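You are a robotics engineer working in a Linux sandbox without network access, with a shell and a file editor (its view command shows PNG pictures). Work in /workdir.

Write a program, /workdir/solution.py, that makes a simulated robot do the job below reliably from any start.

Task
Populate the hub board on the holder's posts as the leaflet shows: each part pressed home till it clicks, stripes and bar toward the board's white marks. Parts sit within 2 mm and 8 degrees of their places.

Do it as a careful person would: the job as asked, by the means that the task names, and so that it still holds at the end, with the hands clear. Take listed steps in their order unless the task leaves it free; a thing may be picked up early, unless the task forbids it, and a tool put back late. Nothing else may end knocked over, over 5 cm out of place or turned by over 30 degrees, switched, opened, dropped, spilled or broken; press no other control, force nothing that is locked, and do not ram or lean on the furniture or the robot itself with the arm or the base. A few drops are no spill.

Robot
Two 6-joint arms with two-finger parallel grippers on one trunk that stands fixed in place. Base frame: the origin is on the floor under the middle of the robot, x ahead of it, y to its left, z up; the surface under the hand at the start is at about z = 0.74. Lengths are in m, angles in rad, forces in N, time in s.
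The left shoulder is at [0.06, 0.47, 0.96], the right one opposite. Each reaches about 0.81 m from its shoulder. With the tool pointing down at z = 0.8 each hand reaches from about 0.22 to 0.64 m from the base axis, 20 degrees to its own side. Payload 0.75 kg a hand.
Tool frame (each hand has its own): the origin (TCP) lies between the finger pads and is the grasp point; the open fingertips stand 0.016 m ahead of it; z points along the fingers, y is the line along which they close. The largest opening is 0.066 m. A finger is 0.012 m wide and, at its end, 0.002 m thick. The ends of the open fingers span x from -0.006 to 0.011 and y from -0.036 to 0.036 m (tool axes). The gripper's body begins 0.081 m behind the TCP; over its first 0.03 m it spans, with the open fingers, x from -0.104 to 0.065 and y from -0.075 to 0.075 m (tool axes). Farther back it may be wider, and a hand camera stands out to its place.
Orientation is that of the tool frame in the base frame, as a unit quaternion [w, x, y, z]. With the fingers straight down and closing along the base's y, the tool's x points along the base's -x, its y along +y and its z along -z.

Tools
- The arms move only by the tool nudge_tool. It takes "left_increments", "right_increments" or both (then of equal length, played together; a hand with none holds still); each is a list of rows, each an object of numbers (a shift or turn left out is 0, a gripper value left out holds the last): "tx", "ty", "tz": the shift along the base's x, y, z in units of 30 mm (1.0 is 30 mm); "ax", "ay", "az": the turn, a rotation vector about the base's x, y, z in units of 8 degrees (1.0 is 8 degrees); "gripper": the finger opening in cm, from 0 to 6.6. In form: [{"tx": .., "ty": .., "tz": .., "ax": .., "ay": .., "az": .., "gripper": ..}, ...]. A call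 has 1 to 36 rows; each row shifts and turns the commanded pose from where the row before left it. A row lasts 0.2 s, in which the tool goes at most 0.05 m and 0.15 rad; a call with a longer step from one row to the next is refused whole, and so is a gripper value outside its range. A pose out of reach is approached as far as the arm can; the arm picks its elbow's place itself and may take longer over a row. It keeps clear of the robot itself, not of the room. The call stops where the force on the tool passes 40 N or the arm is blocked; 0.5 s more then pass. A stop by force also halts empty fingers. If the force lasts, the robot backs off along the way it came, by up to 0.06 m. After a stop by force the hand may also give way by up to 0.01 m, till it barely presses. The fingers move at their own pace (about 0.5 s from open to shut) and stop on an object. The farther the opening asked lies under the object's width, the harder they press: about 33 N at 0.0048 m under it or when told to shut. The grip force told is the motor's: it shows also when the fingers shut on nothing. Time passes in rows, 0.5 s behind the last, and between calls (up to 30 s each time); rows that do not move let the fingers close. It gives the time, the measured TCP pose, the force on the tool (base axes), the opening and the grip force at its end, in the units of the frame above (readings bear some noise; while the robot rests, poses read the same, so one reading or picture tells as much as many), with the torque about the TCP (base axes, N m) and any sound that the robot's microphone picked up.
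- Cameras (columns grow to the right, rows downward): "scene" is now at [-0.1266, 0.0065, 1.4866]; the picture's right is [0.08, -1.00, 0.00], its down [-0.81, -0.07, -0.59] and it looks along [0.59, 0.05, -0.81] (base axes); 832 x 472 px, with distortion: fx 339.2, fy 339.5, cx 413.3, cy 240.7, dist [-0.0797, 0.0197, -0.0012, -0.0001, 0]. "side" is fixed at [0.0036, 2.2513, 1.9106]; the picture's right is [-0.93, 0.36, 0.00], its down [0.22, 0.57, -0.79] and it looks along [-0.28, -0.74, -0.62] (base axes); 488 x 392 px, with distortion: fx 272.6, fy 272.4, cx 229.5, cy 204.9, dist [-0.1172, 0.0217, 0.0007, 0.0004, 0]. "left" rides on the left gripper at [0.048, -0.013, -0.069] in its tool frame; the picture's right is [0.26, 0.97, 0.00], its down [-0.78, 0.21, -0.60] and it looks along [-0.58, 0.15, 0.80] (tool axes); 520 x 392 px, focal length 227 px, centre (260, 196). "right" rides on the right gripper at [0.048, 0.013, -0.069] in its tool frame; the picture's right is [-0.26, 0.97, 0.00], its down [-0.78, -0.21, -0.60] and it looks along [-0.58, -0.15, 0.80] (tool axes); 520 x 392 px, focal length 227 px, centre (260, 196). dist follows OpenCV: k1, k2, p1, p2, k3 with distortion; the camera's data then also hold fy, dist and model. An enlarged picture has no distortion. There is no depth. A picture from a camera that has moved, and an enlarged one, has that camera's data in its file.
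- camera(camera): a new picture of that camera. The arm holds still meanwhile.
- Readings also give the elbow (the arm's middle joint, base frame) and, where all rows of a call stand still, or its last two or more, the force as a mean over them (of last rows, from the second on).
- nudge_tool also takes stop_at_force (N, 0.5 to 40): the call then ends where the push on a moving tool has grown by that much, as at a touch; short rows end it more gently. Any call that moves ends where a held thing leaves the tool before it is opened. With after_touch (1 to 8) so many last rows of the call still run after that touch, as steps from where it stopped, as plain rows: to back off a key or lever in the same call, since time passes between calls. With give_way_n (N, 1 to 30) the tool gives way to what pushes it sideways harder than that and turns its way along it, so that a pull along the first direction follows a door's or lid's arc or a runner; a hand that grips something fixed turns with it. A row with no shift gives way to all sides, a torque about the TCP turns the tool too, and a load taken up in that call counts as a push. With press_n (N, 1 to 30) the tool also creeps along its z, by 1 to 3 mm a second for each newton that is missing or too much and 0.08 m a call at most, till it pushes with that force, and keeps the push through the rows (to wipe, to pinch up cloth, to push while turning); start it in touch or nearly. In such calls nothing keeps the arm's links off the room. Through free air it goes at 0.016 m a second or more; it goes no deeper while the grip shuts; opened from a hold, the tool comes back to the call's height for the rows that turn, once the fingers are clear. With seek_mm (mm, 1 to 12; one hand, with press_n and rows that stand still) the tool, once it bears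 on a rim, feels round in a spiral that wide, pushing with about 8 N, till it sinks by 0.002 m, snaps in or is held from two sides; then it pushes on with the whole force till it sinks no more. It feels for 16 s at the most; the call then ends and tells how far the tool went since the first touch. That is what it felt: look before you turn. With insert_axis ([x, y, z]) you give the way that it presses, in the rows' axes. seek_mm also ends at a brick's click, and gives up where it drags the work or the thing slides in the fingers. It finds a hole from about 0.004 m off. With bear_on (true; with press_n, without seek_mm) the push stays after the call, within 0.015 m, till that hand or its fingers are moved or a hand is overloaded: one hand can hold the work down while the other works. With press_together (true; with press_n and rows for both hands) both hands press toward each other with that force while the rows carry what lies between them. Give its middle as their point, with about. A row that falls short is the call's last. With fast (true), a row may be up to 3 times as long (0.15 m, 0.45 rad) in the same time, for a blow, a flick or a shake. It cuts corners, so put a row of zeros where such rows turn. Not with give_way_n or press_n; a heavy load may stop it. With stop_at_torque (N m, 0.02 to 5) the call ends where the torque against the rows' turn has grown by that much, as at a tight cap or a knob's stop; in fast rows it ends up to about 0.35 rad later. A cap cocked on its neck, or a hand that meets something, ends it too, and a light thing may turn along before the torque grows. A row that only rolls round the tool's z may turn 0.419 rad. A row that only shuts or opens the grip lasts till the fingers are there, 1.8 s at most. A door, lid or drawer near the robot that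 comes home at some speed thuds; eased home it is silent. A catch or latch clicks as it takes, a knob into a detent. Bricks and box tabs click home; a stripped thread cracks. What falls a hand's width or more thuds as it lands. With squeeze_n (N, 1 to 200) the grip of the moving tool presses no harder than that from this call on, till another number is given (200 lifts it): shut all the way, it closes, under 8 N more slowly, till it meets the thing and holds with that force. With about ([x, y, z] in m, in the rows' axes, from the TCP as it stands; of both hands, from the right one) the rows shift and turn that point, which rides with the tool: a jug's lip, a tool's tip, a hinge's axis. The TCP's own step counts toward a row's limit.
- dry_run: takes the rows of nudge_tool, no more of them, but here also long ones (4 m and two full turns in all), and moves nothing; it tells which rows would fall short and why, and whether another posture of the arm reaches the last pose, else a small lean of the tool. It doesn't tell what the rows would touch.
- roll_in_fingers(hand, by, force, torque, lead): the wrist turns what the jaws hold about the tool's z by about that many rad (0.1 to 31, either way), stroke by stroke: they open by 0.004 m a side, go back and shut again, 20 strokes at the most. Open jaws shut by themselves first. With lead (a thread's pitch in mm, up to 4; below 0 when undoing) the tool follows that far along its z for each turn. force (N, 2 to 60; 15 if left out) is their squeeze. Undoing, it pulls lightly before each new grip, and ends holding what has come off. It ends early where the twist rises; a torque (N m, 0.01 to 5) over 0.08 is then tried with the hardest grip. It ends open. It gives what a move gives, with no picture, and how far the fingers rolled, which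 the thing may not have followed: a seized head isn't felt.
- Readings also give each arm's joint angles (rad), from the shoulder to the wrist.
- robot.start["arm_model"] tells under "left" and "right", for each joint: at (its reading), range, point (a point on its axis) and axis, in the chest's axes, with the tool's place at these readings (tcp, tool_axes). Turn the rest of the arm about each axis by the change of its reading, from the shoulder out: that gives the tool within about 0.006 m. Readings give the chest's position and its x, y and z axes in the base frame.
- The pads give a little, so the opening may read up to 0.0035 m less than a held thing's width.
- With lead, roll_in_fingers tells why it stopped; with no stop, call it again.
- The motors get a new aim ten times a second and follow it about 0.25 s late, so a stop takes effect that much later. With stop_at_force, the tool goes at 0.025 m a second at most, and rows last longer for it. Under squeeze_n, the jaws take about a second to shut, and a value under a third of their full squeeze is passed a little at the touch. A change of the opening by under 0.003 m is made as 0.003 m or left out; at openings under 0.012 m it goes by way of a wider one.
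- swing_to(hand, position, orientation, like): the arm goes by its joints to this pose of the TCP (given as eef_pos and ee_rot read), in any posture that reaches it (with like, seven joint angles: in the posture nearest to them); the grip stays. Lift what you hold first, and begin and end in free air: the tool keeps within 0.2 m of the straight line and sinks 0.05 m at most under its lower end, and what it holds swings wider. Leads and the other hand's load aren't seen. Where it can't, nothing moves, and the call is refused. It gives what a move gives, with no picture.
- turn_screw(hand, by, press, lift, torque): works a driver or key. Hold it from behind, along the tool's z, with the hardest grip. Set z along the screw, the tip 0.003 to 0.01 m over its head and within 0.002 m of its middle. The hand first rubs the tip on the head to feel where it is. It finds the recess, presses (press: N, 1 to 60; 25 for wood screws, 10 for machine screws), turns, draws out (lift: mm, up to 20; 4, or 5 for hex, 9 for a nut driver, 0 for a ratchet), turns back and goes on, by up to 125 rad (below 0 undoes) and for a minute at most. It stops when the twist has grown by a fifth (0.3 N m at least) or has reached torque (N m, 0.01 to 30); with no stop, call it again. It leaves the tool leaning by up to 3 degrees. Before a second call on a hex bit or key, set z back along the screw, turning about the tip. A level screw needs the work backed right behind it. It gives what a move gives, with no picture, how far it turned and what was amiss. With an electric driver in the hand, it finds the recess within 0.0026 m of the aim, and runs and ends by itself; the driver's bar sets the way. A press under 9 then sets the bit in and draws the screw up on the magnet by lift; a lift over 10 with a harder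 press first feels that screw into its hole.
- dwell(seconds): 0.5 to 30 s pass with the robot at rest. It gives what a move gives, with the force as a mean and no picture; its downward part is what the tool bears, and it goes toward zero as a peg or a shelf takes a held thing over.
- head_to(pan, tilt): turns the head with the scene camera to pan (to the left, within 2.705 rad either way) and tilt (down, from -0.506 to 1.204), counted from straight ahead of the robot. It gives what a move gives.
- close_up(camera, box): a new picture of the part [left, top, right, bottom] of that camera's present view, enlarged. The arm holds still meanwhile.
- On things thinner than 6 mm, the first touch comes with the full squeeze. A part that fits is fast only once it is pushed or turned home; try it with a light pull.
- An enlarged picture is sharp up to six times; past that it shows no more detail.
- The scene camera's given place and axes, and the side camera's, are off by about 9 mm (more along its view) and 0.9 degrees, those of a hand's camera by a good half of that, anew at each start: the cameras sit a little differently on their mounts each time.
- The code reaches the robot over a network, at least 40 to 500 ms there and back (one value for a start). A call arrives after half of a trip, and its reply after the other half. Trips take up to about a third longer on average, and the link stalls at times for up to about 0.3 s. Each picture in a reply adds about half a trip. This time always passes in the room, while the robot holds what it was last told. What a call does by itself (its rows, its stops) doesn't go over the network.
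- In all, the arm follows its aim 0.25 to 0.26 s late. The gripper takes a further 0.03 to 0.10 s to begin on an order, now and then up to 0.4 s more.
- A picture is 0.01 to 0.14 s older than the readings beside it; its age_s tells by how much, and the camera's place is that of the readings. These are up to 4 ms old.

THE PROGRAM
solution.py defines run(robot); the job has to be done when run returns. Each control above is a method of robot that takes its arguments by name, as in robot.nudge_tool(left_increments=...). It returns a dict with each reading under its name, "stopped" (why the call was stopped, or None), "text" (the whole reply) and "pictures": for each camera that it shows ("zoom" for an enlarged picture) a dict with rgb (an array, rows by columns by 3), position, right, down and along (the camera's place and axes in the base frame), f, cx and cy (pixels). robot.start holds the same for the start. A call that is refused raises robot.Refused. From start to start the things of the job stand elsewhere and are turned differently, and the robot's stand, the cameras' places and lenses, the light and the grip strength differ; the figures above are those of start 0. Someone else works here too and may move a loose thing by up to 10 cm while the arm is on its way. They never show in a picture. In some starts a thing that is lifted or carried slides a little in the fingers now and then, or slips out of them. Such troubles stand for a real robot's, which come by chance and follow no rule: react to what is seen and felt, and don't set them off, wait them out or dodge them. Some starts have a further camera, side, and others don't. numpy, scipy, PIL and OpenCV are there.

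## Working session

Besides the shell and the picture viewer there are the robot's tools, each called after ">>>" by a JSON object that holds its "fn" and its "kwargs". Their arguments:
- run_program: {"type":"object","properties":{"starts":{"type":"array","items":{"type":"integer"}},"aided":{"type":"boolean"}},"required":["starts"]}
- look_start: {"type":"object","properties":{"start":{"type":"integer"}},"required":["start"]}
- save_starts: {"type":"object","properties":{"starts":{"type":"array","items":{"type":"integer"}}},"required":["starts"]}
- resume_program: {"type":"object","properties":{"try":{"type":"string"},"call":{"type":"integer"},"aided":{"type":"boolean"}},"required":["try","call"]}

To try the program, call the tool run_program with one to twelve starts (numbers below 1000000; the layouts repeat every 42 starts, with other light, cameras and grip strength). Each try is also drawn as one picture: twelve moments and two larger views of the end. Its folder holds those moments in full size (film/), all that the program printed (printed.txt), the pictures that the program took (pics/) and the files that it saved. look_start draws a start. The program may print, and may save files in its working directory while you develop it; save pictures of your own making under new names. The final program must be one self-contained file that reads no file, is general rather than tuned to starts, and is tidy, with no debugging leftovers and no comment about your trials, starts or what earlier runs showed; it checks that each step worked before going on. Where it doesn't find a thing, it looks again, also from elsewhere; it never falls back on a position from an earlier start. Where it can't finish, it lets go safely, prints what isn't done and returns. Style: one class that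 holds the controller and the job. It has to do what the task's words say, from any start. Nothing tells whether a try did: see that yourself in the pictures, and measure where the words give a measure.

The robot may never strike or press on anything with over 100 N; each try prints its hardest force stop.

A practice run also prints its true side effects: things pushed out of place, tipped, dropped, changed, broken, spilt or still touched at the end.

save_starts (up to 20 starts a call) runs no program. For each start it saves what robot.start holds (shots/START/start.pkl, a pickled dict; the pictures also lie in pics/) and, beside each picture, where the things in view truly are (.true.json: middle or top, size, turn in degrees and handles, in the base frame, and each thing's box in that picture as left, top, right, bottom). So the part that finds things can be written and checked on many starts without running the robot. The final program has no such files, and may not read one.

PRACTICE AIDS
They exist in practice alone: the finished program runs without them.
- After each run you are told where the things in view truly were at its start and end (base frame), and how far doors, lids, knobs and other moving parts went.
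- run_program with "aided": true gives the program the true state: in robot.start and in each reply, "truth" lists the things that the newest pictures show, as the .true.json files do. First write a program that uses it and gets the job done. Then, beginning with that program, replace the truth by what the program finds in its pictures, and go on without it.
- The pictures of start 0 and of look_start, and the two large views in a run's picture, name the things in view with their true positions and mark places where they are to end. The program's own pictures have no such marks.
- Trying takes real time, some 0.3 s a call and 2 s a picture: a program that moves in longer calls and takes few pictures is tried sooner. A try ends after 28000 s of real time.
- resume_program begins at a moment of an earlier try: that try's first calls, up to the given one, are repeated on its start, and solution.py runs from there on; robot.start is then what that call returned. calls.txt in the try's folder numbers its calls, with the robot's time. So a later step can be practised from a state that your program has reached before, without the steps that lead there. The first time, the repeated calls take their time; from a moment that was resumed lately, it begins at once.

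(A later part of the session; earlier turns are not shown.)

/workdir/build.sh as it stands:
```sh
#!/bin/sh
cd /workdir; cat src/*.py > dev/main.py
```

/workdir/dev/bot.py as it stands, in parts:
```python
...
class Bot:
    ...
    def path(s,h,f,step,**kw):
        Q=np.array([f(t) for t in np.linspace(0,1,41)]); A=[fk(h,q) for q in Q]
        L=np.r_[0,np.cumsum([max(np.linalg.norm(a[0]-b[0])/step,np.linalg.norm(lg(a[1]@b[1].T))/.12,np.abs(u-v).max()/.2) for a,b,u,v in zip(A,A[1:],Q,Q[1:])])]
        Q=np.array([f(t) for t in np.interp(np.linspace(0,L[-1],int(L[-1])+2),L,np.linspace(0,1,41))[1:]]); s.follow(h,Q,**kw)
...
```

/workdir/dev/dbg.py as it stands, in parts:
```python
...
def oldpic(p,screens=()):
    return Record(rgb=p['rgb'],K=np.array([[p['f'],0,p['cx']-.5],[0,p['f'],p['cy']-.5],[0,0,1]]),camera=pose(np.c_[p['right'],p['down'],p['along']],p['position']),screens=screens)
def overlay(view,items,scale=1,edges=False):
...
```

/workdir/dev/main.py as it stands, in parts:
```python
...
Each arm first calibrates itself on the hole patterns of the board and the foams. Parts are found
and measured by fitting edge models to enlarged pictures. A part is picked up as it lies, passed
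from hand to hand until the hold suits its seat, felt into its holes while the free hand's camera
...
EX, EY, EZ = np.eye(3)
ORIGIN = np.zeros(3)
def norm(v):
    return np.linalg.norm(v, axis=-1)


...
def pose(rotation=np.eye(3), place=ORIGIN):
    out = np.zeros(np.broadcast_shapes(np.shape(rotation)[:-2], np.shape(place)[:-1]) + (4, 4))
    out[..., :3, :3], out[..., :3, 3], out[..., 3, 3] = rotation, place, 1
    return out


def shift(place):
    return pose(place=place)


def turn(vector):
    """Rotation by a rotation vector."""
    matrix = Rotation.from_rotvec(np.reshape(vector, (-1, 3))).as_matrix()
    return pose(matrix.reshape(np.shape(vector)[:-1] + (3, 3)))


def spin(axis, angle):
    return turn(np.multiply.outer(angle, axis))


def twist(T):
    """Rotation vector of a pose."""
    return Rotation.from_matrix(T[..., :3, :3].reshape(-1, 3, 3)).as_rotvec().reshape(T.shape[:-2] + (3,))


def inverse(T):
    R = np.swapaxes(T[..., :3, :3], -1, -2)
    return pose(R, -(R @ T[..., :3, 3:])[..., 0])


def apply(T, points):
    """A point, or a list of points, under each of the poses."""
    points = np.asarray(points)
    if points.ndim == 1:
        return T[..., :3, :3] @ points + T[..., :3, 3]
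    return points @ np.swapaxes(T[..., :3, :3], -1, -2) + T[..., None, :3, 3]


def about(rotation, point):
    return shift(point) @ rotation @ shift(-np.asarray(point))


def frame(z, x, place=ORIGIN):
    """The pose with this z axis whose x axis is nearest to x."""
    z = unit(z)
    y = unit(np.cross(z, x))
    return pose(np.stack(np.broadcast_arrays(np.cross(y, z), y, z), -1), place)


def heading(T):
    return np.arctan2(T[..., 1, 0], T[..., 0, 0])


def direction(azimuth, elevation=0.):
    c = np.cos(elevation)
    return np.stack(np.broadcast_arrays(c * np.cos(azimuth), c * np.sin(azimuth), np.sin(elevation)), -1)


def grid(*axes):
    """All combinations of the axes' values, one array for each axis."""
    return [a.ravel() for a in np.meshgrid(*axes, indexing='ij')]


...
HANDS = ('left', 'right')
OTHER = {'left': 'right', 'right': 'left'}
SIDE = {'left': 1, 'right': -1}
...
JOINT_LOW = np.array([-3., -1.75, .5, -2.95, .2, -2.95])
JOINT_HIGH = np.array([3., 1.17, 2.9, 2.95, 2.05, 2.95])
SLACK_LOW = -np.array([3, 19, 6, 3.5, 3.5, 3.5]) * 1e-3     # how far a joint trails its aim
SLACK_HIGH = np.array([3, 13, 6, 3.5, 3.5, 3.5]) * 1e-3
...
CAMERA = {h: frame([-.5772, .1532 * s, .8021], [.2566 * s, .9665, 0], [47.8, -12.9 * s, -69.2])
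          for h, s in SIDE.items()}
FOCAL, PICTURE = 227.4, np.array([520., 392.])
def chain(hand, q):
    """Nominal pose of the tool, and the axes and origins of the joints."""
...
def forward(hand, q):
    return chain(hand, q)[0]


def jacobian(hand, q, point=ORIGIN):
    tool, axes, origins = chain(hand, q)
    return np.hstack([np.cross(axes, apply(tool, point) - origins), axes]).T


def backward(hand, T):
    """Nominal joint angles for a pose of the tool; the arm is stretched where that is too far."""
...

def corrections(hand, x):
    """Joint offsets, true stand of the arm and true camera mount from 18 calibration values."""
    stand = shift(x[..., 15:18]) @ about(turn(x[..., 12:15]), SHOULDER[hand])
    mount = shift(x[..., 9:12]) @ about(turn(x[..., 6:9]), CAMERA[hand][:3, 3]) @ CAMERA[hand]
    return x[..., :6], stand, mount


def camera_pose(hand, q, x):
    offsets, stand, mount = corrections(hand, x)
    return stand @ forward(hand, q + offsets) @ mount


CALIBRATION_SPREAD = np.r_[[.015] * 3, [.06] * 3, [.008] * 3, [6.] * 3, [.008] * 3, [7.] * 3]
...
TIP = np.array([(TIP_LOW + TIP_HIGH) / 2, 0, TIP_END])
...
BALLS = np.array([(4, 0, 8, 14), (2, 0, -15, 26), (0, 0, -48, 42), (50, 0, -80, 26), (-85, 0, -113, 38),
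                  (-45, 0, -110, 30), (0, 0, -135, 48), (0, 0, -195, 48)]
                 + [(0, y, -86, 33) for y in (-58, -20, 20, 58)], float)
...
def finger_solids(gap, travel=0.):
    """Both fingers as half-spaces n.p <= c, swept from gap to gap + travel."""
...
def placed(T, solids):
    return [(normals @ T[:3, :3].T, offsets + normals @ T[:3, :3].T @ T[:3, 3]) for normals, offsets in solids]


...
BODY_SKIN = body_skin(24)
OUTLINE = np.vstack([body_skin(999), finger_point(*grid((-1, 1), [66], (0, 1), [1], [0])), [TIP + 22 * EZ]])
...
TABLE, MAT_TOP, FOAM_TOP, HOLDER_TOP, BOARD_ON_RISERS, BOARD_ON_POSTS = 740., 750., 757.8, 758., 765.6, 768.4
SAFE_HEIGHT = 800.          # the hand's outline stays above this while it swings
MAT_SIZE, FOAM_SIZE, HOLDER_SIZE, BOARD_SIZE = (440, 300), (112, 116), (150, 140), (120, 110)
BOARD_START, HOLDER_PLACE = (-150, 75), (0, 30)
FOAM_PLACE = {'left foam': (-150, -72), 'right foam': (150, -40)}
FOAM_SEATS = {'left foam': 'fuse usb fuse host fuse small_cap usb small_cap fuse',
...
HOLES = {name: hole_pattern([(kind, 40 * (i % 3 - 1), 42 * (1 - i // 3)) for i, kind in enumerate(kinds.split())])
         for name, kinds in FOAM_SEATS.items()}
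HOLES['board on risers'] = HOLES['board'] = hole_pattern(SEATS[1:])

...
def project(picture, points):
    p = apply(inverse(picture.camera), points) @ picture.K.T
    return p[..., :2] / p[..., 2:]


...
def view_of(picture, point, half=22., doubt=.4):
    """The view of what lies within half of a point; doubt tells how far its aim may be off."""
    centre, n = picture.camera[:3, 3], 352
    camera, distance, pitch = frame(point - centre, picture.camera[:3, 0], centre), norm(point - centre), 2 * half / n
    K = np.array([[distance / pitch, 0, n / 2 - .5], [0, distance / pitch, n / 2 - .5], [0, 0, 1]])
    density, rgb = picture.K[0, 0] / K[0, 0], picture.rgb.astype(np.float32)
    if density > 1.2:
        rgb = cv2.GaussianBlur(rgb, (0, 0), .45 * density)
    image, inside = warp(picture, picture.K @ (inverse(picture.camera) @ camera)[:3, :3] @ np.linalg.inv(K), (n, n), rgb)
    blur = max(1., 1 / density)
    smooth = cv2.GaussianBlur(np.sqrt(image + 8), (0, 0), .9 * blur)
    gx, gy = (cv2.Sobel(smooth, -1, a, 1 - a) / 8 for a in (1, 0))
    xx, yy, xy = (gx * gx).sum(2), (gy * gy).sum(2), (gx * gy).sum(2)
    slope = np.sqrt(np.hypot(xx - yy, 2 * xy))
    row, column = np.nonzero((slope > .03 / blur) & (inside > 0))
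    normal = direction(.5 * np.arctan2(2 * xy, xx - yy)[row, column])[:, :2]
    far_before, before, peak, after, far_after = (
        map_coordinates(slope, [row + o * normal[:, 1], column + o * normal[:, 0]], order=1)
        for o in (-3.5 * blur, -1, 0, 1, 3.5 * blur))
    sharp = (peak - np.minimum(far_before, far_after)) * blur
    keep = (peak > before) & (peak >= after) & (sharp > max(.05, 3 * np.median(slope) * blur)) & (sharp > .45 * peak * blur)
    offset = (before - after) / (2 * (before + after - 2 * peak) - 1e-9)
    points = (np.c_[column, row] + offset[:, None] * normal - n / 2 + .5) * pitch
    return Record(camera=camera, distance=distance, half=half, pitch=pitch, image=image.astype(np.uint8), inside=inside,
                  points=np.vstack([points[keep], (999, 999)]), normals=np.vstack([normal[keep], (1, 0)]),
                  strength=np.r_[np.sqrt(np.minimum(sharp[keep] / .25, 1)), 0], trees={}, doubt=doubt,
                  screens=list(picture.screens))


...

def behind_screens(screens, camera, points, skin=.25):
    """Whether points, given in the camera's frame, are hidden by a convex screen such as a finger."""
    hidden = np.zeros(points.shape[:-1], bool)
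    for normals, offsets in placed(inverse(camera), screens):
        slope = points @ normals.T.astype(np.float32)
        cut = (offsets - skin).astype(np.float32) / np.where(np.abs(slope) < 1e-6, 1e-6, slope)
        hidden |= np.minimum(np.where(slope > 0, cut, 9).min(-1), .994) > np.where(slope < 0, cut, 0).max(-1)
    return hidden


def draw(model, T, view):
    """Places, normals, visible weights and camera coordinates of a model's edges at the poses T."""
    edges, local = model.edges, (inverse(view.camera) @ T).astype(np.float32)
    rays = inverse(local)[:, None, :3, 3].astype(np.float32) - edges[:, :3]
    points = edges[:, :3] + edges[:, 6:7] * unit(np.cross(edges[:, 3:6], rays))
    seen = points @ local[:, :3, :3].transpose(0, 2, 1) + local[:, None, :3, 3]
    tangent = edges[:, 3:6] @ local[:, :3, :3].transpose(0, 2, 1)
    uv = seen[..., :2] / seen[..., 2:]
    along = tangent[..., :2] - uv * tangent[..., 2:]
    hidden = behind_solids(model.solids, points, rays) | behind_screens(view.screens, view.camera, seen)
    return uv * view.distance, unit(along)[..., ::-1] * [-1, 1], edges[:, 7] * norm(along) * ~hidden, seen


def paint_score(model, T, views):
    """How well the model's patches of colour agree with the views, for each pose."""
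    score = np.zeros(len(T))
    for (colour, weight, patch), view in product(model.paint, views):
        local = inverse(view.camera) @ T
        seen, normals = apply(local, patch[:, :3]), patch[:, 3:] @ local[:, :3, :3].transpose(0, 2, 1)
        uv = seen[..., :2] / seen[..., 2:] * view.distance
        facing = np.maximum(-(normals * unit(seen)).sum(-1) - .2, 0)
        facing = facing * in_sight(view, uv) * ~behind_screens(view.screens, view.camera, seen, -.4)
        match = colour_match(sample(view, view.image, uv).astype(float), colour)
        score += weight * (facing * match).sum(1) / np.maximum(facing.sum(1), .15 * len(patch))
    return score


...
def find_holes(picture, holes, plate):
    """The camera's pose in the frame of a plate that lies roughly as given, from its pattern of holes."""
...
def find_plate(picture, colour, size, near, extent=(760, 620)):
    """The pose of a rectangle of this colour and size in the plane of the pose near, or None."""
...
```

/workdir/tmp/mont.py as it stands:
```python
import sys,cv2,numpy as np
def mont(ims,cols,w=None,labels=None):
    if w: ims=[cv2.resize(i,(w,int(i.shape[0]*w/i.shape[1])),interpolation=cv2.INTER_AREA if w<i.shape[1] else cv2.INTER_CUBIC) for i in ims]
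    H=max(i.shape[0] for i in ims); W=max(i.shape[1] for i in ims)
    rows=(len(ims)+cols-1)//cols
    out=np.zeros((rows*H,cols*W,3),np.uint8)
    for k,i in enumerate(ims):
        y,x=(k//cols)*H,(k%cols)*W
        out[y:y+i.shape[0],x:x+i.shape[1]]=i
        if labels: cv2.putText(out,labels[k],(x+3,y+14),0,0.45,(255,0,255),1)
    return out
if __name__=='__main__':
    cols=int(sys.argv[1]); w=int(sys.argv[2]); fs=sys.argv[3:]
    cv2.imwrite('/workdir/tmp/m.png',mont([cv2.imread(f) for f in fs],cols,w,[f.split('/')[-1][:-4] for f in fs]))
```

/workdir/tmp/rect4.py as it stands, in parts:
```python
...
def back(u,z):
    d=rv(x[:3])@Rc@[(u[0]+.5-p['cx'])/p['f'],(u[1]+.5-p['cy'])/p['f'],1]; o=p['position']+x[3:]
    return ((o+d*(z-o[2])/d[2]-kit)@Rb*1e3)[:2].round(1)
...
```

View /workdir/tmp/m.png

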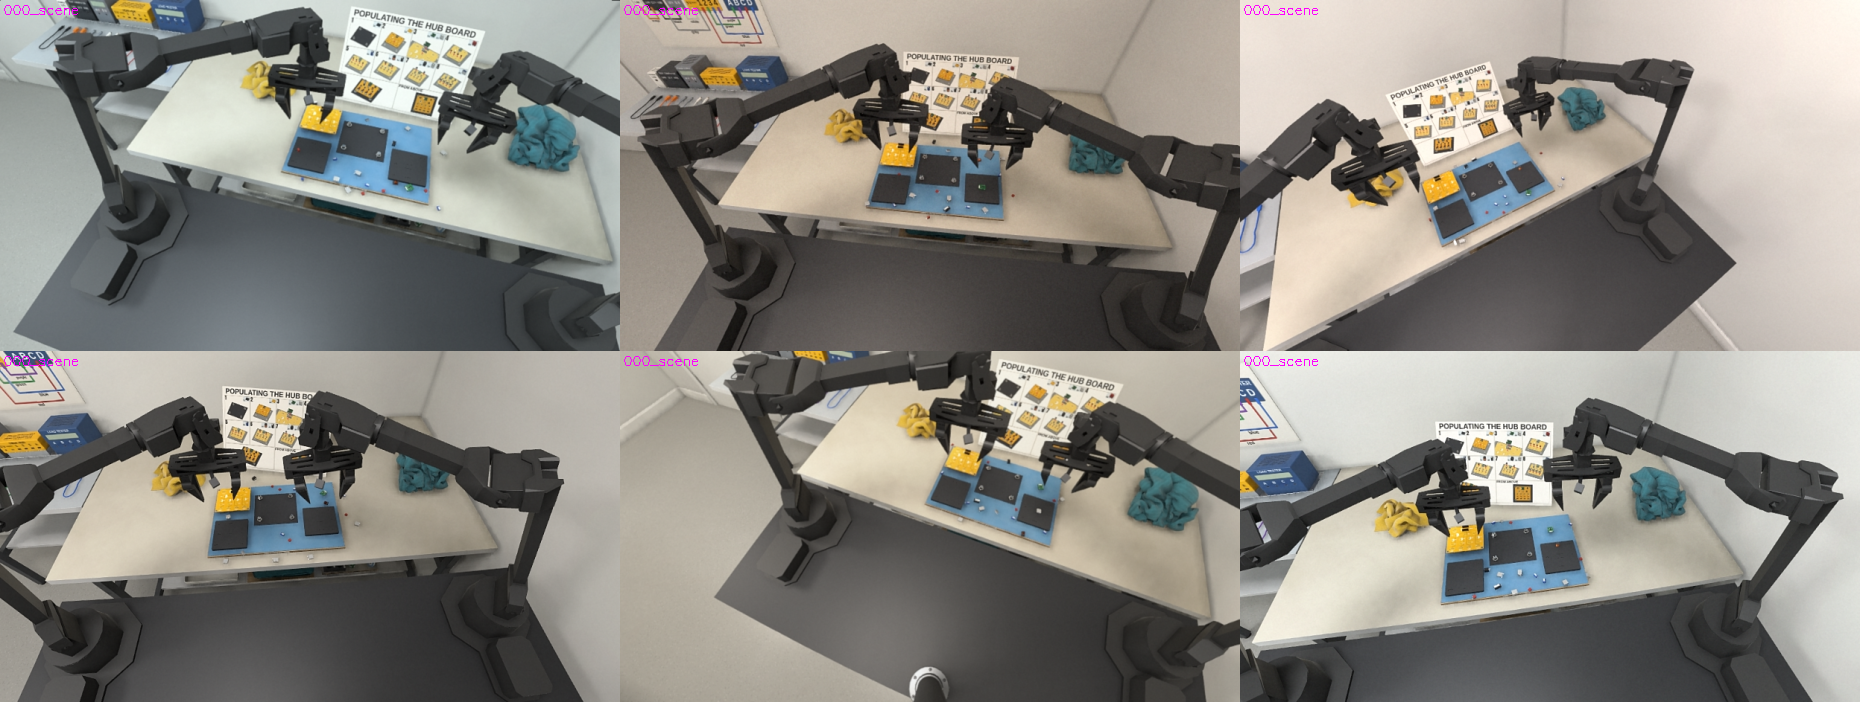

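```bash
cd /workdir; python - <<'E'
import re
p='src/a_geom.py'; s=open(p).read()
s=s.replace('''def corrections(hand, x):''','''def sharpen(hand, q, T, doubt):
    """Joint angles, which are read to 1 mrad only, improved by a reading of the tool's pose."""
    seen, weight = forward(hand, q), np.repeat([20, 1 / doubt], 3)
    error = np.r_[T[:3, 3] - seen[:3, 3], twist(T @ inverse(seen))]
    A = jacobian(hand, q) * weight[:, None]
    return q + np.linalg.solve(A.T @ A + np.eye(6) * .2 / doubt, A.T @ (error * weight) ) if doubt < 0 else q


def strain(q):
    """A cost for postures near the arm's limits; infinite beyond them, or where the hand meets the forearm."""
    fold = -85 * np.sin(q[..., 4]) * np.cos(q[..., 5]) - 87 * np.cos(q[..., 4])
    room = np.minimum(q - JOINT_LOW, JOINT_HIGH - q)
    cost = (np.maximum(1 - room / [.1, .1, .65, .2, .2, .2], 0) ** 2 * [1, 1, 8, 1, 1, 1]).sum(-1)
    return np.where((room > 0).all(-1) & (fold < 95), cost, np.inf)


def corrections(hand, x):''')
s=s.replace('''def sharpen(hand, q, T, doubt):
    """Joint angles, which are read to 1 mrad only, improved by a reading of the tool's pose."""
    seen, weight = forward(hand, q), np.repeat([20, 1 / doubt], 3)
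    error = np.r_[T[:3, 3] - seen[:3, 3], twist(T @ inverse(seen))]
    A = jacobian(hand, q) * weight[:, None]
    return q + np.linalg.solve(A.T @ A + np.eye(6) * .2 / doubt, A.T @ (error * weight) ) if doubt < 0 else q
''','''def sharpen(hand, q, q_doubt, T, turn_doubt):
    """Roughly known joint angles, improved by a reading of the tool's nominal pose."""
    seen, weight = forward(hand, q), np.repeat([20, 1 / turn_doubt], 3)
    error = np.r_[T[:3, 3] - seen[:3, 3], twist(T @ inverse(seen))]
    A = jacobian(hand, q) * weight[:, None]
    return q + np.linalg.solve(A.T @ A + np.eye(6) / q_doubt ** 2, A.T @ (error * weight))


def eased(hand, path, pace):
    """Steps of at most pace mm along a path of joint angles, starting and ending gently."""
    T = forward(hand, path)
    rows = np.max([norm(np.diff(T[:, :3, 3], axis=0)) / pace, norm(twist(T[1:] @ inverse(T[:-1]))) / .12,
                   np.abs(np.diff(path, axis=0)).max(1) / .22], 0)
    rows = np.r_[0, np.cumsum(rows + 1e-9)]
    count = int(rows[-1] + 2 * min(rows[-1], 1)) + 1
    speed = np.minimum(np.minimum(np.arange(count), np.arange(count)[::-1]) * .4 + .25, 1)
    return np.stack([np.interp(np.cumsum(speed) / speed.sum() * rows[-1], rows, joint) for joint in path.T], -1)
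''')
s+='''

def arm_balls(hand, q):
    """Centres and radii of balls that enclose the hand and the forearm."""
    tool, _, origins = chain(hand, q)
    fore = origins[..., 3:4, :] + np.linspace(.15, 1, 6)[:, None] * (origins[..., 2:3, :] - origins[..., 3:4, :])
    return np.concatenate([apply(tool, BALLS[:, :3]), fore], -2), np.r_[BALLS[:, 3], [50] * 6]


def gap_between(a, b):
    """The least distance between two sets of balls."""
    return (norm(a[0][..., :, None, :] - b[0][..., None, :, :]) - a[1][:, None] - b[1]).min((-2, -1))
'''
open(p,'w').write(s)
p='src/c_vision.py'; s=open(p).read()
a=s.index('def behind_screens'); b=s.index('def draw(')
s=s[:a]+'''def behind_screens(screens, eye, points, skin=.25):
    """Whether points are hidden from an eye by a convex screen such as a finger."""
    rays = (points - eye).astype(np.float32)
    hidden = np.zeros(rays.shape[:-1], bool)
    for normals, offsets in screens:
        slope = rays @ normals.T.astype(np.float32)
        cut = (offsets - skin - eye @ normals.T).astype(np.float32) / np.where(np.abs(slope) < 1e-6, 1e-6, slope)
        hidden |= np.minimum(np.where(slope > 0, cut, 9).min(-1), .994) > np.where(slope < 0, cut, 0).max(-1)
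    return hidden


'''+s[b:]
s=s.replace("behind_screens(view.screens, view.camera, seen)","behind_screens(view.screens, ORIGIN, seen)").replace("behind_screens(view.screens, view.camera, seen, -.4)","behind_screens(view.screens, ORIGIN, seen, -.4)")
s=s.replace("screens=list(picture.screens))","screens=placed(inverse(camera), picture.screens))")
open(p,'w').write(s)
E
cat > src/d_plan.py <<'E'


# ---------------------------------------------------------------- room for the hands
# A relief is a map of the height of whatever stands on the table, one cell to the mm.

RELIEF_CORNER, RELIEF_SIZE = np.array([100, -560]), (800, 1120)


def footprint(T, size):
    return apply(T, np.stack(grid((-.5, .5), (-.5, .5), [0]), -1) * np.r_[size[:2], 0])


def raise_relief(relief, points, height):
    cells = cv2.convexHull(np.round((points[:, :2] - RELIEF_CORNER)[:, ::-1]).astype(np.int32))
    x, y, w, h = cv2.boundingRect(np.clip(cells, 0, np.array(RELIEF_SIZE[::-1], np.int32) - 1))
    patch = cv2.fillConvexPoly(np.zeros((h, w), np.float32), cells - np.int32([x, y]), float(height))
    np.maximum(relief[y:y + h, x:x + w], patch, out=relief[y:y + h, x:x + w])


def widened(relief, radius):
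    return cv2.dilate(relief, cv2.getStructuringElement(cv2.MORPH_ELLIPSE, (2 * radius + 1,) * 2))


def height_at(relief, points):
    cells = np.clip((points[..., :2] - RELIEF_CORNER + .5).astype(int), 0, np.array(RELIEF_SIZE) - 1)
    return relief[cells[..., 0], cells[..., 1]]


def headroom(relief, T, points):
    """How far points that ride with each of the poses stay above the relief."""
    points = apply(T, points)
    return (points[..., 2] - height_at(relief, points)).min(-1)
E
cat > src/e_job.py <<'E'


# ---------------------------------------------------------------- the job

PARK = {hand: backward(hand, frame(-EZ, -EX, [300, 330 * SIDE[hand], 960])) for hand in HANDS}
ROW_KEYS, ROW_UNITS = ('tx', 'ty', 'tz', 'ax', 'ay', 'az'), np.repeat([30, np.radians(8)], 3)
PLATE_TOPS = {'left foam': FOAM_TOP, 'right foam': FOAM_TOP, 'board on risers': BOARD_ON_RISERS}


class HubAssembler:
    """Controls both arms and does the job. A step that goes wrong raises RuntimeError and is tried anew."""

    def __init__(self, robot):
        self.robot = robot
        self.arms = {hand: Record(calibration=np.zeros(18), fingers=np.eye(4), part=None) for hand in HANDS}
        self.plates, self.loose, self.clutter, self.filled = {}, [], [], []
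        self.margin = 30
        self.read(robot.start)
        for arm in self.arms.values():
            arm.aim = arm.q.copy()
        self.map_room()

    # ------------------------------------------------------------ readings and kinematics

    def read(self, reply):
        self.reply = reply
        for hand, arm in self.arms.items():
            rotation = Rotation.from_quat(np.roll(reply[f'{hand}_ee_rot'], -1)).as_matrix()
            T = pose(rotation, 1000 * np.array(reply[f'{hand}_eef_pos']))
            arm.q = sharpen(hand, np.delete(reply[f'{hand}_joint angles'], 2), 3e-4, T, 6e-4)
            arm.gap, arm.force = 1000 * reply[f'{hand}_finger_gap'], np.array(reply[f'{hand}_force'])

    def tool(self, hand, q=None):
        """The true pose of the tool."""
        arm = self.arms[hand]
        offsets, stand, _ = corrections(hand, arm.calibration)
        return stand @ forward(hand, (arm.q if q is None else q) + offsets) @ arm.fingers

    def solve(self, hand, T):
        """The joint readings at which the tool truly has this pose."""
        arm = self.arms[hand]
        offsets, stand, _ = corrections(hand, arm.calibration)
        return backward(hand, inverse(stand) @ T @ inverse(arm.fingers)) - offsets

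    def mount(self, hand):
        arm = self.arms[hand]
        return inverse(arm.fingers) @ corrections(hand, arm.calibration)[2]

    def apart(self, hand, q):
        """The distance from the other arm at these joint angles."""
        return gap_between(*(arm_balls(h, joints + self.arms[h].calibration[:6])
                             for h, joints in ((hand, q), (OTHER[hand], self.arms[OTHER[hand]].q))))

    # ------------------------------------------------------------ motion

    def send(self, hand, aims=(), gap=None, rest=0):
        """Command an arm through these joint angles, then let some rows pass."""
        arm = self.arms[hand]
        aims = np.vstack([arm.aim, *aims])
        T = forward(hand, aims)
        steps = np.c_[np.diff(T[:, :3, 3], axis=0), twist(T[1:] @ inverse(T[:-1]))] / ROW_UNITS if len(T) > 1 else []
        rows = [{} for _ in range(len(steps) + rest)]
        for row, step in zip(rows, steps):
            row.update(zip(ROW_KEYS, step.tolist()))
        if gap is not None:
            rows[0]['gripper'] = float(np.clip(gap, 0, 66)) / 10
        for first in range(0, len(rows), 36):
            self.read(self.robot.nudge_tool(**{f'{hand}_increments': rows[first:first + 36]}))
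            if self.reply['stopped'] or 'out of reach' in self.reply['text']:
                arm.aim = arm.q.copy()
                raise RuntimeError(f"the {hand} arm fell short: {self.reply['stopped'] or 'out of reach'}")
        arm.aim = aims[-1]

    def follow(self, hand, legs, pace=36., gap=None, free=True):
        """Move along paths of joint angles, aiming beyond each joint by what its friction holds it back."""
        arm = self.arms[hand]
        q, slack, aims = arm.q, np.clip(arm.aim - arm.q, SLACK_LOW, SLACK_HIGH), []
        for step in np.vstack([eased(hand, np.array(leg), pace) for leg in legs]):
            q, slack = step, np.clip(slack + 12 * (step - q), SLACK_LOW, SLACK_HIGH)
            aims.append(q + slack)
        self.send(hand, aims, gap)
        if free:
            arm.aim = arm.aim + .5 * (arm.q - q) * ((slack == SLACK_LOW) | (slack == SLACK_HIGH))

    def straight(self, hand, start, end):
        """Joint angles along the straight way of the fingertips between two poses."""
        t = np.linspace(0, 1, 9)[:, None]
        a, b = apply(start, TIP), apply(end, TIP)
        return self.solve(hand, shift(t * (b - a)) @ about(turn(t * twist(end @ inverse(start))), a) @ start)

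    def move(self, hand, T, pace=12., **options):
        self.follow(hand, [self.straight(hand, self.tool(hand), T)], pace, **options)

    def lowest(self, hand, q):
        return apply(self.tool(hand, q), OUTLINE)[..., 2].min(-1) - self.margin

    def route(self, hand, start, goal):
        """Legs that lead up, across and down to the goal, clear of the room and of the other arm; or None."""
        up, down = (self.straight(hand, T, shift(max(SAFE_HEIGHT - self.lowest(hand, q), 0) * EZ) @ T)
                    for q, T in ((start, self.tool(hand, start)), (goal, self.tool(hand, goal))))
        up[0], down[0] = start, goal
        t = np.linspace(0, 1, 41)
        for hump in (0, 60, 140):
            swing = np.linspace(up[-1], down[-1], len(t))
            for _ in range(4):
                swing[:, 1] -= np.maximum(SAFE_HEIGHT + hump * np.sin(np.pi * t) - self.lowest(hand, swing), 0) / 550
            legs = [up, swing, down[::-1]]
            if (self.apart(hand, np.vstack(legs)).min() >= min(8 + self.margin, self.apart(hand, start) - 2)
                    and headroom(self.wide_relief, self.tool(hand, swing[2:-2]), BODY_SKIN).min() > 0):
                return [leg for leg in legs if np.abs(leg[-1] - leg[0]).max() > 1e-3] or [swing]
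        return None

    def way_to(self, hand, goal):
        """A route to the goal, if need be by way of the parking place; or None."""
        legs = self.route(hand, self.arms[hand].q, goal)
        if legs is None:
            first, second = self.route(hand, self.arms[hand].q, PARK[hand]), self.route(hand, PARK[hand], goal)
            legs = first and second and first + second
        return legs

    def travel(self, hand, goal, gap=None):
        """Go to these joint angles; the other arm is parked if it is in the way."""
        legs = self.route(hand, self.arms[hand].q, goal)
        if legs is None:
            self.park(OTHER[hand])
            legs = self.way_to(hand, goal)
        if legs is None:
            raise RuntimeError(f'no way for the {hand} arm')
        self.follow(hand, legs, gap=gap)

    def park(self, hand):
        q = self.arms[hand].q
        if np.abs(q - PARK[hand]).max() > .1:
            outward = np.r_[PARK[hand][:3], q[3:]]
            self.follow(hand, self.route(hand, q, PARK[hand]) or [[q, outward], [outward, PARK[hand]]])

    def grip(self, hand, gap):
        self.send(hand, gap=gap, rest=2)

    # ------------------------------------------------------------ the room

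    def map_room(self, without=None):
        """Draw the relief from all that is known to stand on the table."""
        relief = np.full(RELIEF_SIZE, TABLE, np.float32)
        for name, size in (('mat', MAT_SIZE), ('left foam', FOAM_SIZE), ('right foam', FOAM_SIZE)):
            if name in self.plates:
                raise_relief(relief, footprint(self.plates[name], size), self.plates[name][2, 3])
        if 'mat' in self.plates:
            raise_relief(relief, footprint(self.plates['mat'] @ shift([0, 335, 0]), (560, 200)), 1100)
        self.relief, self.wide_relief = relief, widened(relief, 12)

    # ------------------------------------------------------------ pictures

    def picture(self, camera, point=None, span=None):
        """A picture, enlarged so that it spans some mm round a point if one is given."""
        if point is None:
            data = self.robot.camera(camera=camera)['pictures'][camera]
        else:
            lens = self.head if camera == 'scene' else Record(
                camera=self.tool(camera) @ self.mount(camera), size=PICTURE,
                K=np.array([[FOCAL, 0, PICTURE[0] / 2], [0, FOCAL, PICTURE[1] / 2], [0, 0, 1]]))
            extent = span * lens.K[0, 0] / max(apply(inverse(lens.camera), point)[2], 1) / lens.size[1]
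            half = lens.size / 2 * np.clip(extent, 1 / 6, 1)
            centre = np.clip(project(lens, point), half, lens.size - half)
            data = self.robot.close_up(camera=camera, box=np.r_[centre - half, centre + half].tolist())['pictures']['zoom']
        picture = Record(
            rgb=data['rgb'], size=np.array(data['rgb'].shape[1::-1]), screens=[],
            K=np.array([[data['f'], 0, data['cx'] - .5], [0, data['f'], data['cy'] - .5], [0, 0, 1]]),
            camera=frame(data['along'], data['right'], 1000 * np.array(data['position'])))
        if camera in HANDS:
            arm = self.arms[camera]
            arm.q = picture.q = sharpen(camera, arm.q, 2e-3, picture.camera @ inverse(CAMERA[camera]), 1e-4)
            picture.camera = self.tool(camera) @ self.mount(camera)
            for hand in HANDS:
                picture.screens += placed(self.tool(hand), finger_solids(self.arms[hand].gap))
        return picture

    def vantages(self, hand, point, distances, elevations):
        """Joint angles and camera poses from which a hand sees a point, clear of the room and the other arm."""
        azimuth, elevation, distance, roll = grid(np.arange(24) * np.pi / 12, elevations, distances, np.arange(8) * np.pi / 4)
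        way = direction(azimuth, elevation)
        cameras = frame(-way, direction(azimuth + np.pi / 2), point + distance[:, None] * way) @ spin(EZ, roll) @ spin(EX, -.4)
        tools = cameras @ inverse(self.mount(hand))
        q = self.solve(hand, tools)
        keep = np.flatnonzero(strain(q) < 2)
        keep = keep[(headroom(self.wide_relief, tools[keep], OUTLINE) > 5) & (self.lowest(hand, q[keep]) > SAFE_HEIGHT - 25)]
        return q[keep], cameras[keep]

    def effort(self, hand, q):
        return np.abs((q - self.arms[hand].q) * [2, 2, 2, 1, 1, 1]).max(-1) + strain(q)

    # ------------------------------------------------------------ finding the kit, calibration

    def overview(self):
        """An enlarged picture of the table from the head, with both hands out of the way."""
        for hand in sorted(HANDS, key=lambda hand: -SIDE[hand] * self.tool(hand)[1, 3]):
            self.park(hand)
        self.read(self.robot.head_to(pan=0., tilt=.85))
        self.head = self.picture('scene')
        return self.picture('scene', np.array([450, 0, TABLE]), 520)

    def find_kit(self):
        level = shift([450, 0, MAT_TOP]) @ spin(EZ, -np.pi / 2)
        mat = find_plate(self.overview(), 'mat', MAT_SIZE, level)
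        if mat is None:
            raise RuntimeError('the mat is not in sight')
        self.plates['mat'] = mat
        for name, top in PLATE_TOPS.items():
            self.plates[name] = mat @ shift([*FOAM_PLACE.get(name, BOARD_START), top - MAT_TOP])
        self.map_room()

    def sight_information(self, hand, q, point):
        """What a sight of a plate at this point tells about the calibration, for each of these postures."""
        steps = np.vstack([np.zeros(18), np.diag(CALIBRATION_SPREAD) / 100])
        seen = inverse(camera_pose(hand, q[:, None], self.arms[hand].calibration + steps)) @ shift(point)
        J = 100 * np.concatenate([(seen[:, 1:, :3, 3] - seen[:, :1, :3, 3]) / .3,
                                  twist(inverse(seen[:, :1]) @ seen[:, 1:]) / .003], -1)
        return J @ J.transpose(0, 2, 1)

    def calibrate(self, hand, sights, count=12):
        """Look at the plates' holes from the postures that tell most about the arm's errors."""
        self.park(OTHER[hand])
        known, misses = np.eye(18), dict.fromkeys(PLATE_TOPS, 0)
        while sum(sight.hand == hand for sight in sights) < count:
            if sum(misses.values()) > count:
                raise RuntimeError(f'the {hand} camera does not make out the holes')
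            choices = []
            for name in PLATE_TOPS:
                point = self.plates[name][:3, 3]
                q = self.vantages(hand, point, (170, 230), (.7, 1., 1.35))[0][::3]
                if len(q):
                    information = self.sight_information(hand, q, point)
                    gain = np.linalg.slogdet(known + information)[1] - .3 * self.effort(hand, q) - 3 * misses[name]
                    choices.append((gain.max(), name, q[gain.argmax()], information[gain.argmax()]))
            _, name, q, information = max(choices, key=lambda choice: choice[0])
            self.travel(hand, q, 66)
            picture = self.picture(hand, self.plates[name][:3, 3], 150)
            found = find_holes(picture, HOLES[name], self.plates[name])
            if found:
                sights.append(Record(hand=hand, name=name, q=picture.q, seen=inverse(found.camera) @ shift(found.centre),
                                     centre=found.centre))
                known = known + information
                self.fit_calibration(sights)
            else:
                misses[name] += 1

    def fit_calibration(self, sights):
        """Fit both arms' errors and the plates' places to all sights."""
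        names = list(PLATE_TOPS)
        rough = np.array([self.plates['mat'] @ shift([*FOAM_PLACE.get(name, BOARD_START), top - MAT_TOP])
                          for name, top in PLATE_TOPS.items()])
        spread = np.r_[CALIBRATION_SPREAD, CALIBRATION_SPREAD, np.tile([25, 25, .2, .05], len(names))]

        def plates(x):
            x = x[36:].reshape(-1, 4)
            return rough @ shift(x[:, :3]) @ spin(EZ, x[:, 3])

        def misfit(scaled):
            x, errors = scaled * spread, [scaled / 3]
            for i, hand in enumerate(HANDS):
                own = [sight for sight in sights if sight.hand == hand]
                if own:
                    seen = camera_pose(hand, np.array([s.q for s in own]), x[18 * i:18 * i + 18]) @ [s.seen for s in own]
                    D = inverse(plates(x)[[names.index(s.name) for s in own]] @ shift([s.centre for s in own])) @ seen
                    errors += [D[:, :3, 3].ravel() / .9, twist(D).ravel() / .009]
            return np.concatenate(errors)

        start = least_squares(misfit, np.zeros(len(spread)), max_nfev=4).x
        result = least_squares(misfit, start, loss='soft_l1', max_nfev=8)
        x = result.x * spread
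        self.plates.update(zip(names, plates(x)))
        for i, hand in enumerate(HANDS):
            self.arms[hand].calibration = x[18 * i:18 * i + 18]
        return result.fun[len(spread):]
E
cat > dev/wrap.py <<'E'
"""dev wrapper: logs calls/pictures, checkpoints"""
import sys,os; sys.path.insert(0,'/workdir/dev')
from dbg import *
import main
class Counted:
    def __init__(s,robot,n=0): s._r=robot; s.n=n; s.start=robot.start; s.Refused=robot.Refused; s.last=robot.start
    def __getattr__(s,k):
        f=getattr(s._r,k)
        def g(**kw):
            r=f(**kw); s.n+=1; s.last=r; return r
        return g
class Dev(HubAssembler):
    def __init__(s,robot):
        s.pics=[]; s.moves=[]; s.t0=time.time(); s.L=open('log.txt','w',buffering=1); super().__init__(Counted(robot))
    def log(s,*a): print('%d t%.0f'%(s.robot.n,s.reply['t']),*a,file=s.L)
    def picture(s,camera,point=None,span=None):
        q0=s.arms[camera].q.copy() if camera in HANDS else None
        p=super().picture(camera,point,span); p.hand=camera; p.n=s.robot.n; p.point=point; p.truth=s.robot.last.get('truth')
        if camera in HANDS: p.q0=q0; p.tool=s.tool(camera); p.gap=s.arms[camera].gap
        pickle.dump(p,open('p%04d.pkl'%p.n,'wb')); return p
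    def send(s,hand,aims=(),gap=None,rest=0):
        a=s.arms[hand]; q0=a.q.copy(); aim0=a.aim.copy()
        try: super().send(hand,aims,gap,rest)
        finally:
            s.moves.append(dict(n=s.robot.n,t=s.reply['t'],h=hand,q0=q0,aim0=aim0,aims=np.array(aims),q=a.q.copy(),F=a.force,gap=a.gap))
            for l in s.reply['text'].split('\n'):
                if not l.startswith(('t:','left_','right_','chest','head','left joints allow','right joints allow','stops so far')): s.log('TEXT',l[:300])
    def state(s): return {k:v for k,v in s.__dict__.items() if k not in('robot','L','pics','moves','t0')}
    def checkpoint(s,name):
        pickle.dump((s.robot.n,s.state()),open('ck_%04d_%s.pkl'%(s.robot.n,name),'wb')); pickle.dump(s.moves,open('moves.pkl','wb'))
        s.log('CK',name,'real %.0f'%(time.time()-s.t0))
E
cat > solution.py <<'E'
import sys; sys.path.insert(0,'/workdir/dev')
from wrap import *
def run(robot):
    j=Dev(robot)
    try:
        j.find_kit(); j.log('mat',j.plates['mat'][:3,3],heading(j.plates['mat'])); sights=[]
        for h in HANDS: j.calibrate(h,sights); j.log(h,j.arms[h].calibration/CALIBRATION_SPREAD)
        r=j.fit_calibration(sights); j.log('res',r.std(),np.abs(r).max(),{k:(v[:3,3],heading(v)) for k,v in j.plates.items()}); j.sights=sights
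        j.margin=0; j.checkpoint('cal')
        for h in HANDS[::-1]:
            j.park(OTHER[h]); P=j.plates['mat']
            for X,el in((apply(P,[0,30,8]),(1.4,)),(apply(P,[-150*SIDE[h],40,0]),(1.,1.3))):
                q,C=j.vantages(h,X,(200,),el); i=np.argmin(j.effort(h,q)); j.travel(h,q[i],66); j.picture(h,X,190)
            for g in(26,10):
                j.grip(h,g); j.picture(h,apply(j.tool(h),TIP),30)
            for u,v in product((60*SIDE[h],220*SIDE[h]),(-110,110)):
                X=apply(P,[-u,v,0]); q,C=j.vantages(h,X,(230,),(1.1,1.35)); i=np.argmin(j.effort(h,q)-3*(-C[:,2,2])); j.travel(h,q[i],66); j.picture(h)
        j.checkpoint('survey')
        h='left'; rng=np.random.default_rng(0); MINB=np.array([2,5,3,3,3,3])*1e-3
        for X,az,tilt in(([400,120,830],2.3,.3),([500,40,830],2.9,.7),([350,30,830],1.6,.1)):
            z=-direction(az,np.pi/2-tilt); T=frame(z,-direction(az))@shift(-TIP); T=shift(X)@T; j.travel(h,j.solve(h,T),10)
            dq=j.solve(h,T)-j.solve(h,shift(3*EZ)@T); back=np.sign(dq)*np.maximum(np.abs(dq),MINB); b=np.zeros(3); E=[]
            for i in range(9):
                q=j.solve(h,shift(b)@T); j.follow(h,[[j.arms[h].q,q-back],[q-back,q]],3.,free=False); e=X-apply(j.tool(h),TIP); b+=e*(.9 if i==0 else .5); E.append(e)
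            j.log('cycle',q[2].round(2),' '.join('%.1f,%.1f,%.1f'%tuple(e) for e in E)); E=[]
            for i in range(9):
                if i%3==0: d=rng.normal(0,1.5,3)
                j.move(h,shift(d)@T,3.); E.append(X+d-apply(j.tool(h),TIP))
            j.log('direct',' '.join('%.1f,%.1f,%.1f'%tuple(e) for e in E))
        j.checkpoint('end')
    finally: pickle.dump(j.moves,open('moves.pkl','wb'))
E
./build.sh; python - <<'E'
import sys; sys.path.insert(0,'/workdir/dev')
from dbg import *
print(PARK)
class R: pass
r=R(); r.start=pickle.load(open('/workdir/shots/0/start.pkl','rb'))
j=HubAssembler(r)
j.plates['mat']=shift([441,-5,750])@spin(EZ,-np.pi/2)
for name, top in PLATE_TOPS.items(): j.plates[name] = j.plates['mat'] @ shift([*FOAM_PLACE.get(name, BOARD_START), top - MAT_TOP])
t=time.time(); j.map_room(); print(time.time()-t)
for h in HANDS:
  for n in PLATE_TOPS:
    t=time.time(); q,C=j.vantages(h,j.plates[n][:3,3],(170,230),(.7,1,1.35)); 
    if len(q): I=j.sight_information(h,q[::3],j.plates[n][:3,3])
    print(h,n,len(q),time.time()-t)
t=time.time(); L=j.route('left',j.arms['left'].q,PARK['left']); print(time.time()-t,[len(eased('left',l,36)) for l in L])
for L in (.1,.5,1,1.5,2,3,5,10):
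    rows=L; count = int(rows + 2 * min(rows, 1)) + 1
    speed = np.minimum(np.minimum(np.arange(count), np.arange(count)[::-1]) * .4 + .25, 1); print(L,count,(speed/speed.sum()*L))
E
```

```text
{'left': array([ 0.53, -0.21,  2.14, -0.  ,  1.21,  0.53]), 'right': array([ 0.53, -0.21,  2.14,  0.  ,  1.21,  0.53])}
0.03341555595397949
left left foam 610 0.030597209930419922
left right foam 68 0.00899505615234375
left board on risers 384 0.021291255950927734
right left foam 103 0.010193586349487305
right right foam 575 0.029376745223999023
right board on risers 38 0.0072021484375
0.009423255920410156 [6]
0.1 1 [0.1]
0.5 2 [0.25 0.25]
1 4 [0.14 0.36 0.36 0.14]
1.5 4 [0.21 0.54 0.54 0.21]
2 5 [0.18 0.46 0.71 0.46 0.18]
3 6 [0.2  0.51 0.79 0.79 0.51 0.2 ]
5 8 [0.22 0.56 0.86 0.86 0.86 0.86 0.56 0.22]
10 13 [0.23 0.6  0.93 0.93 0.93 0.93 0.93 0.93 0.93 0.93 0.93 0.6  0.23]
```

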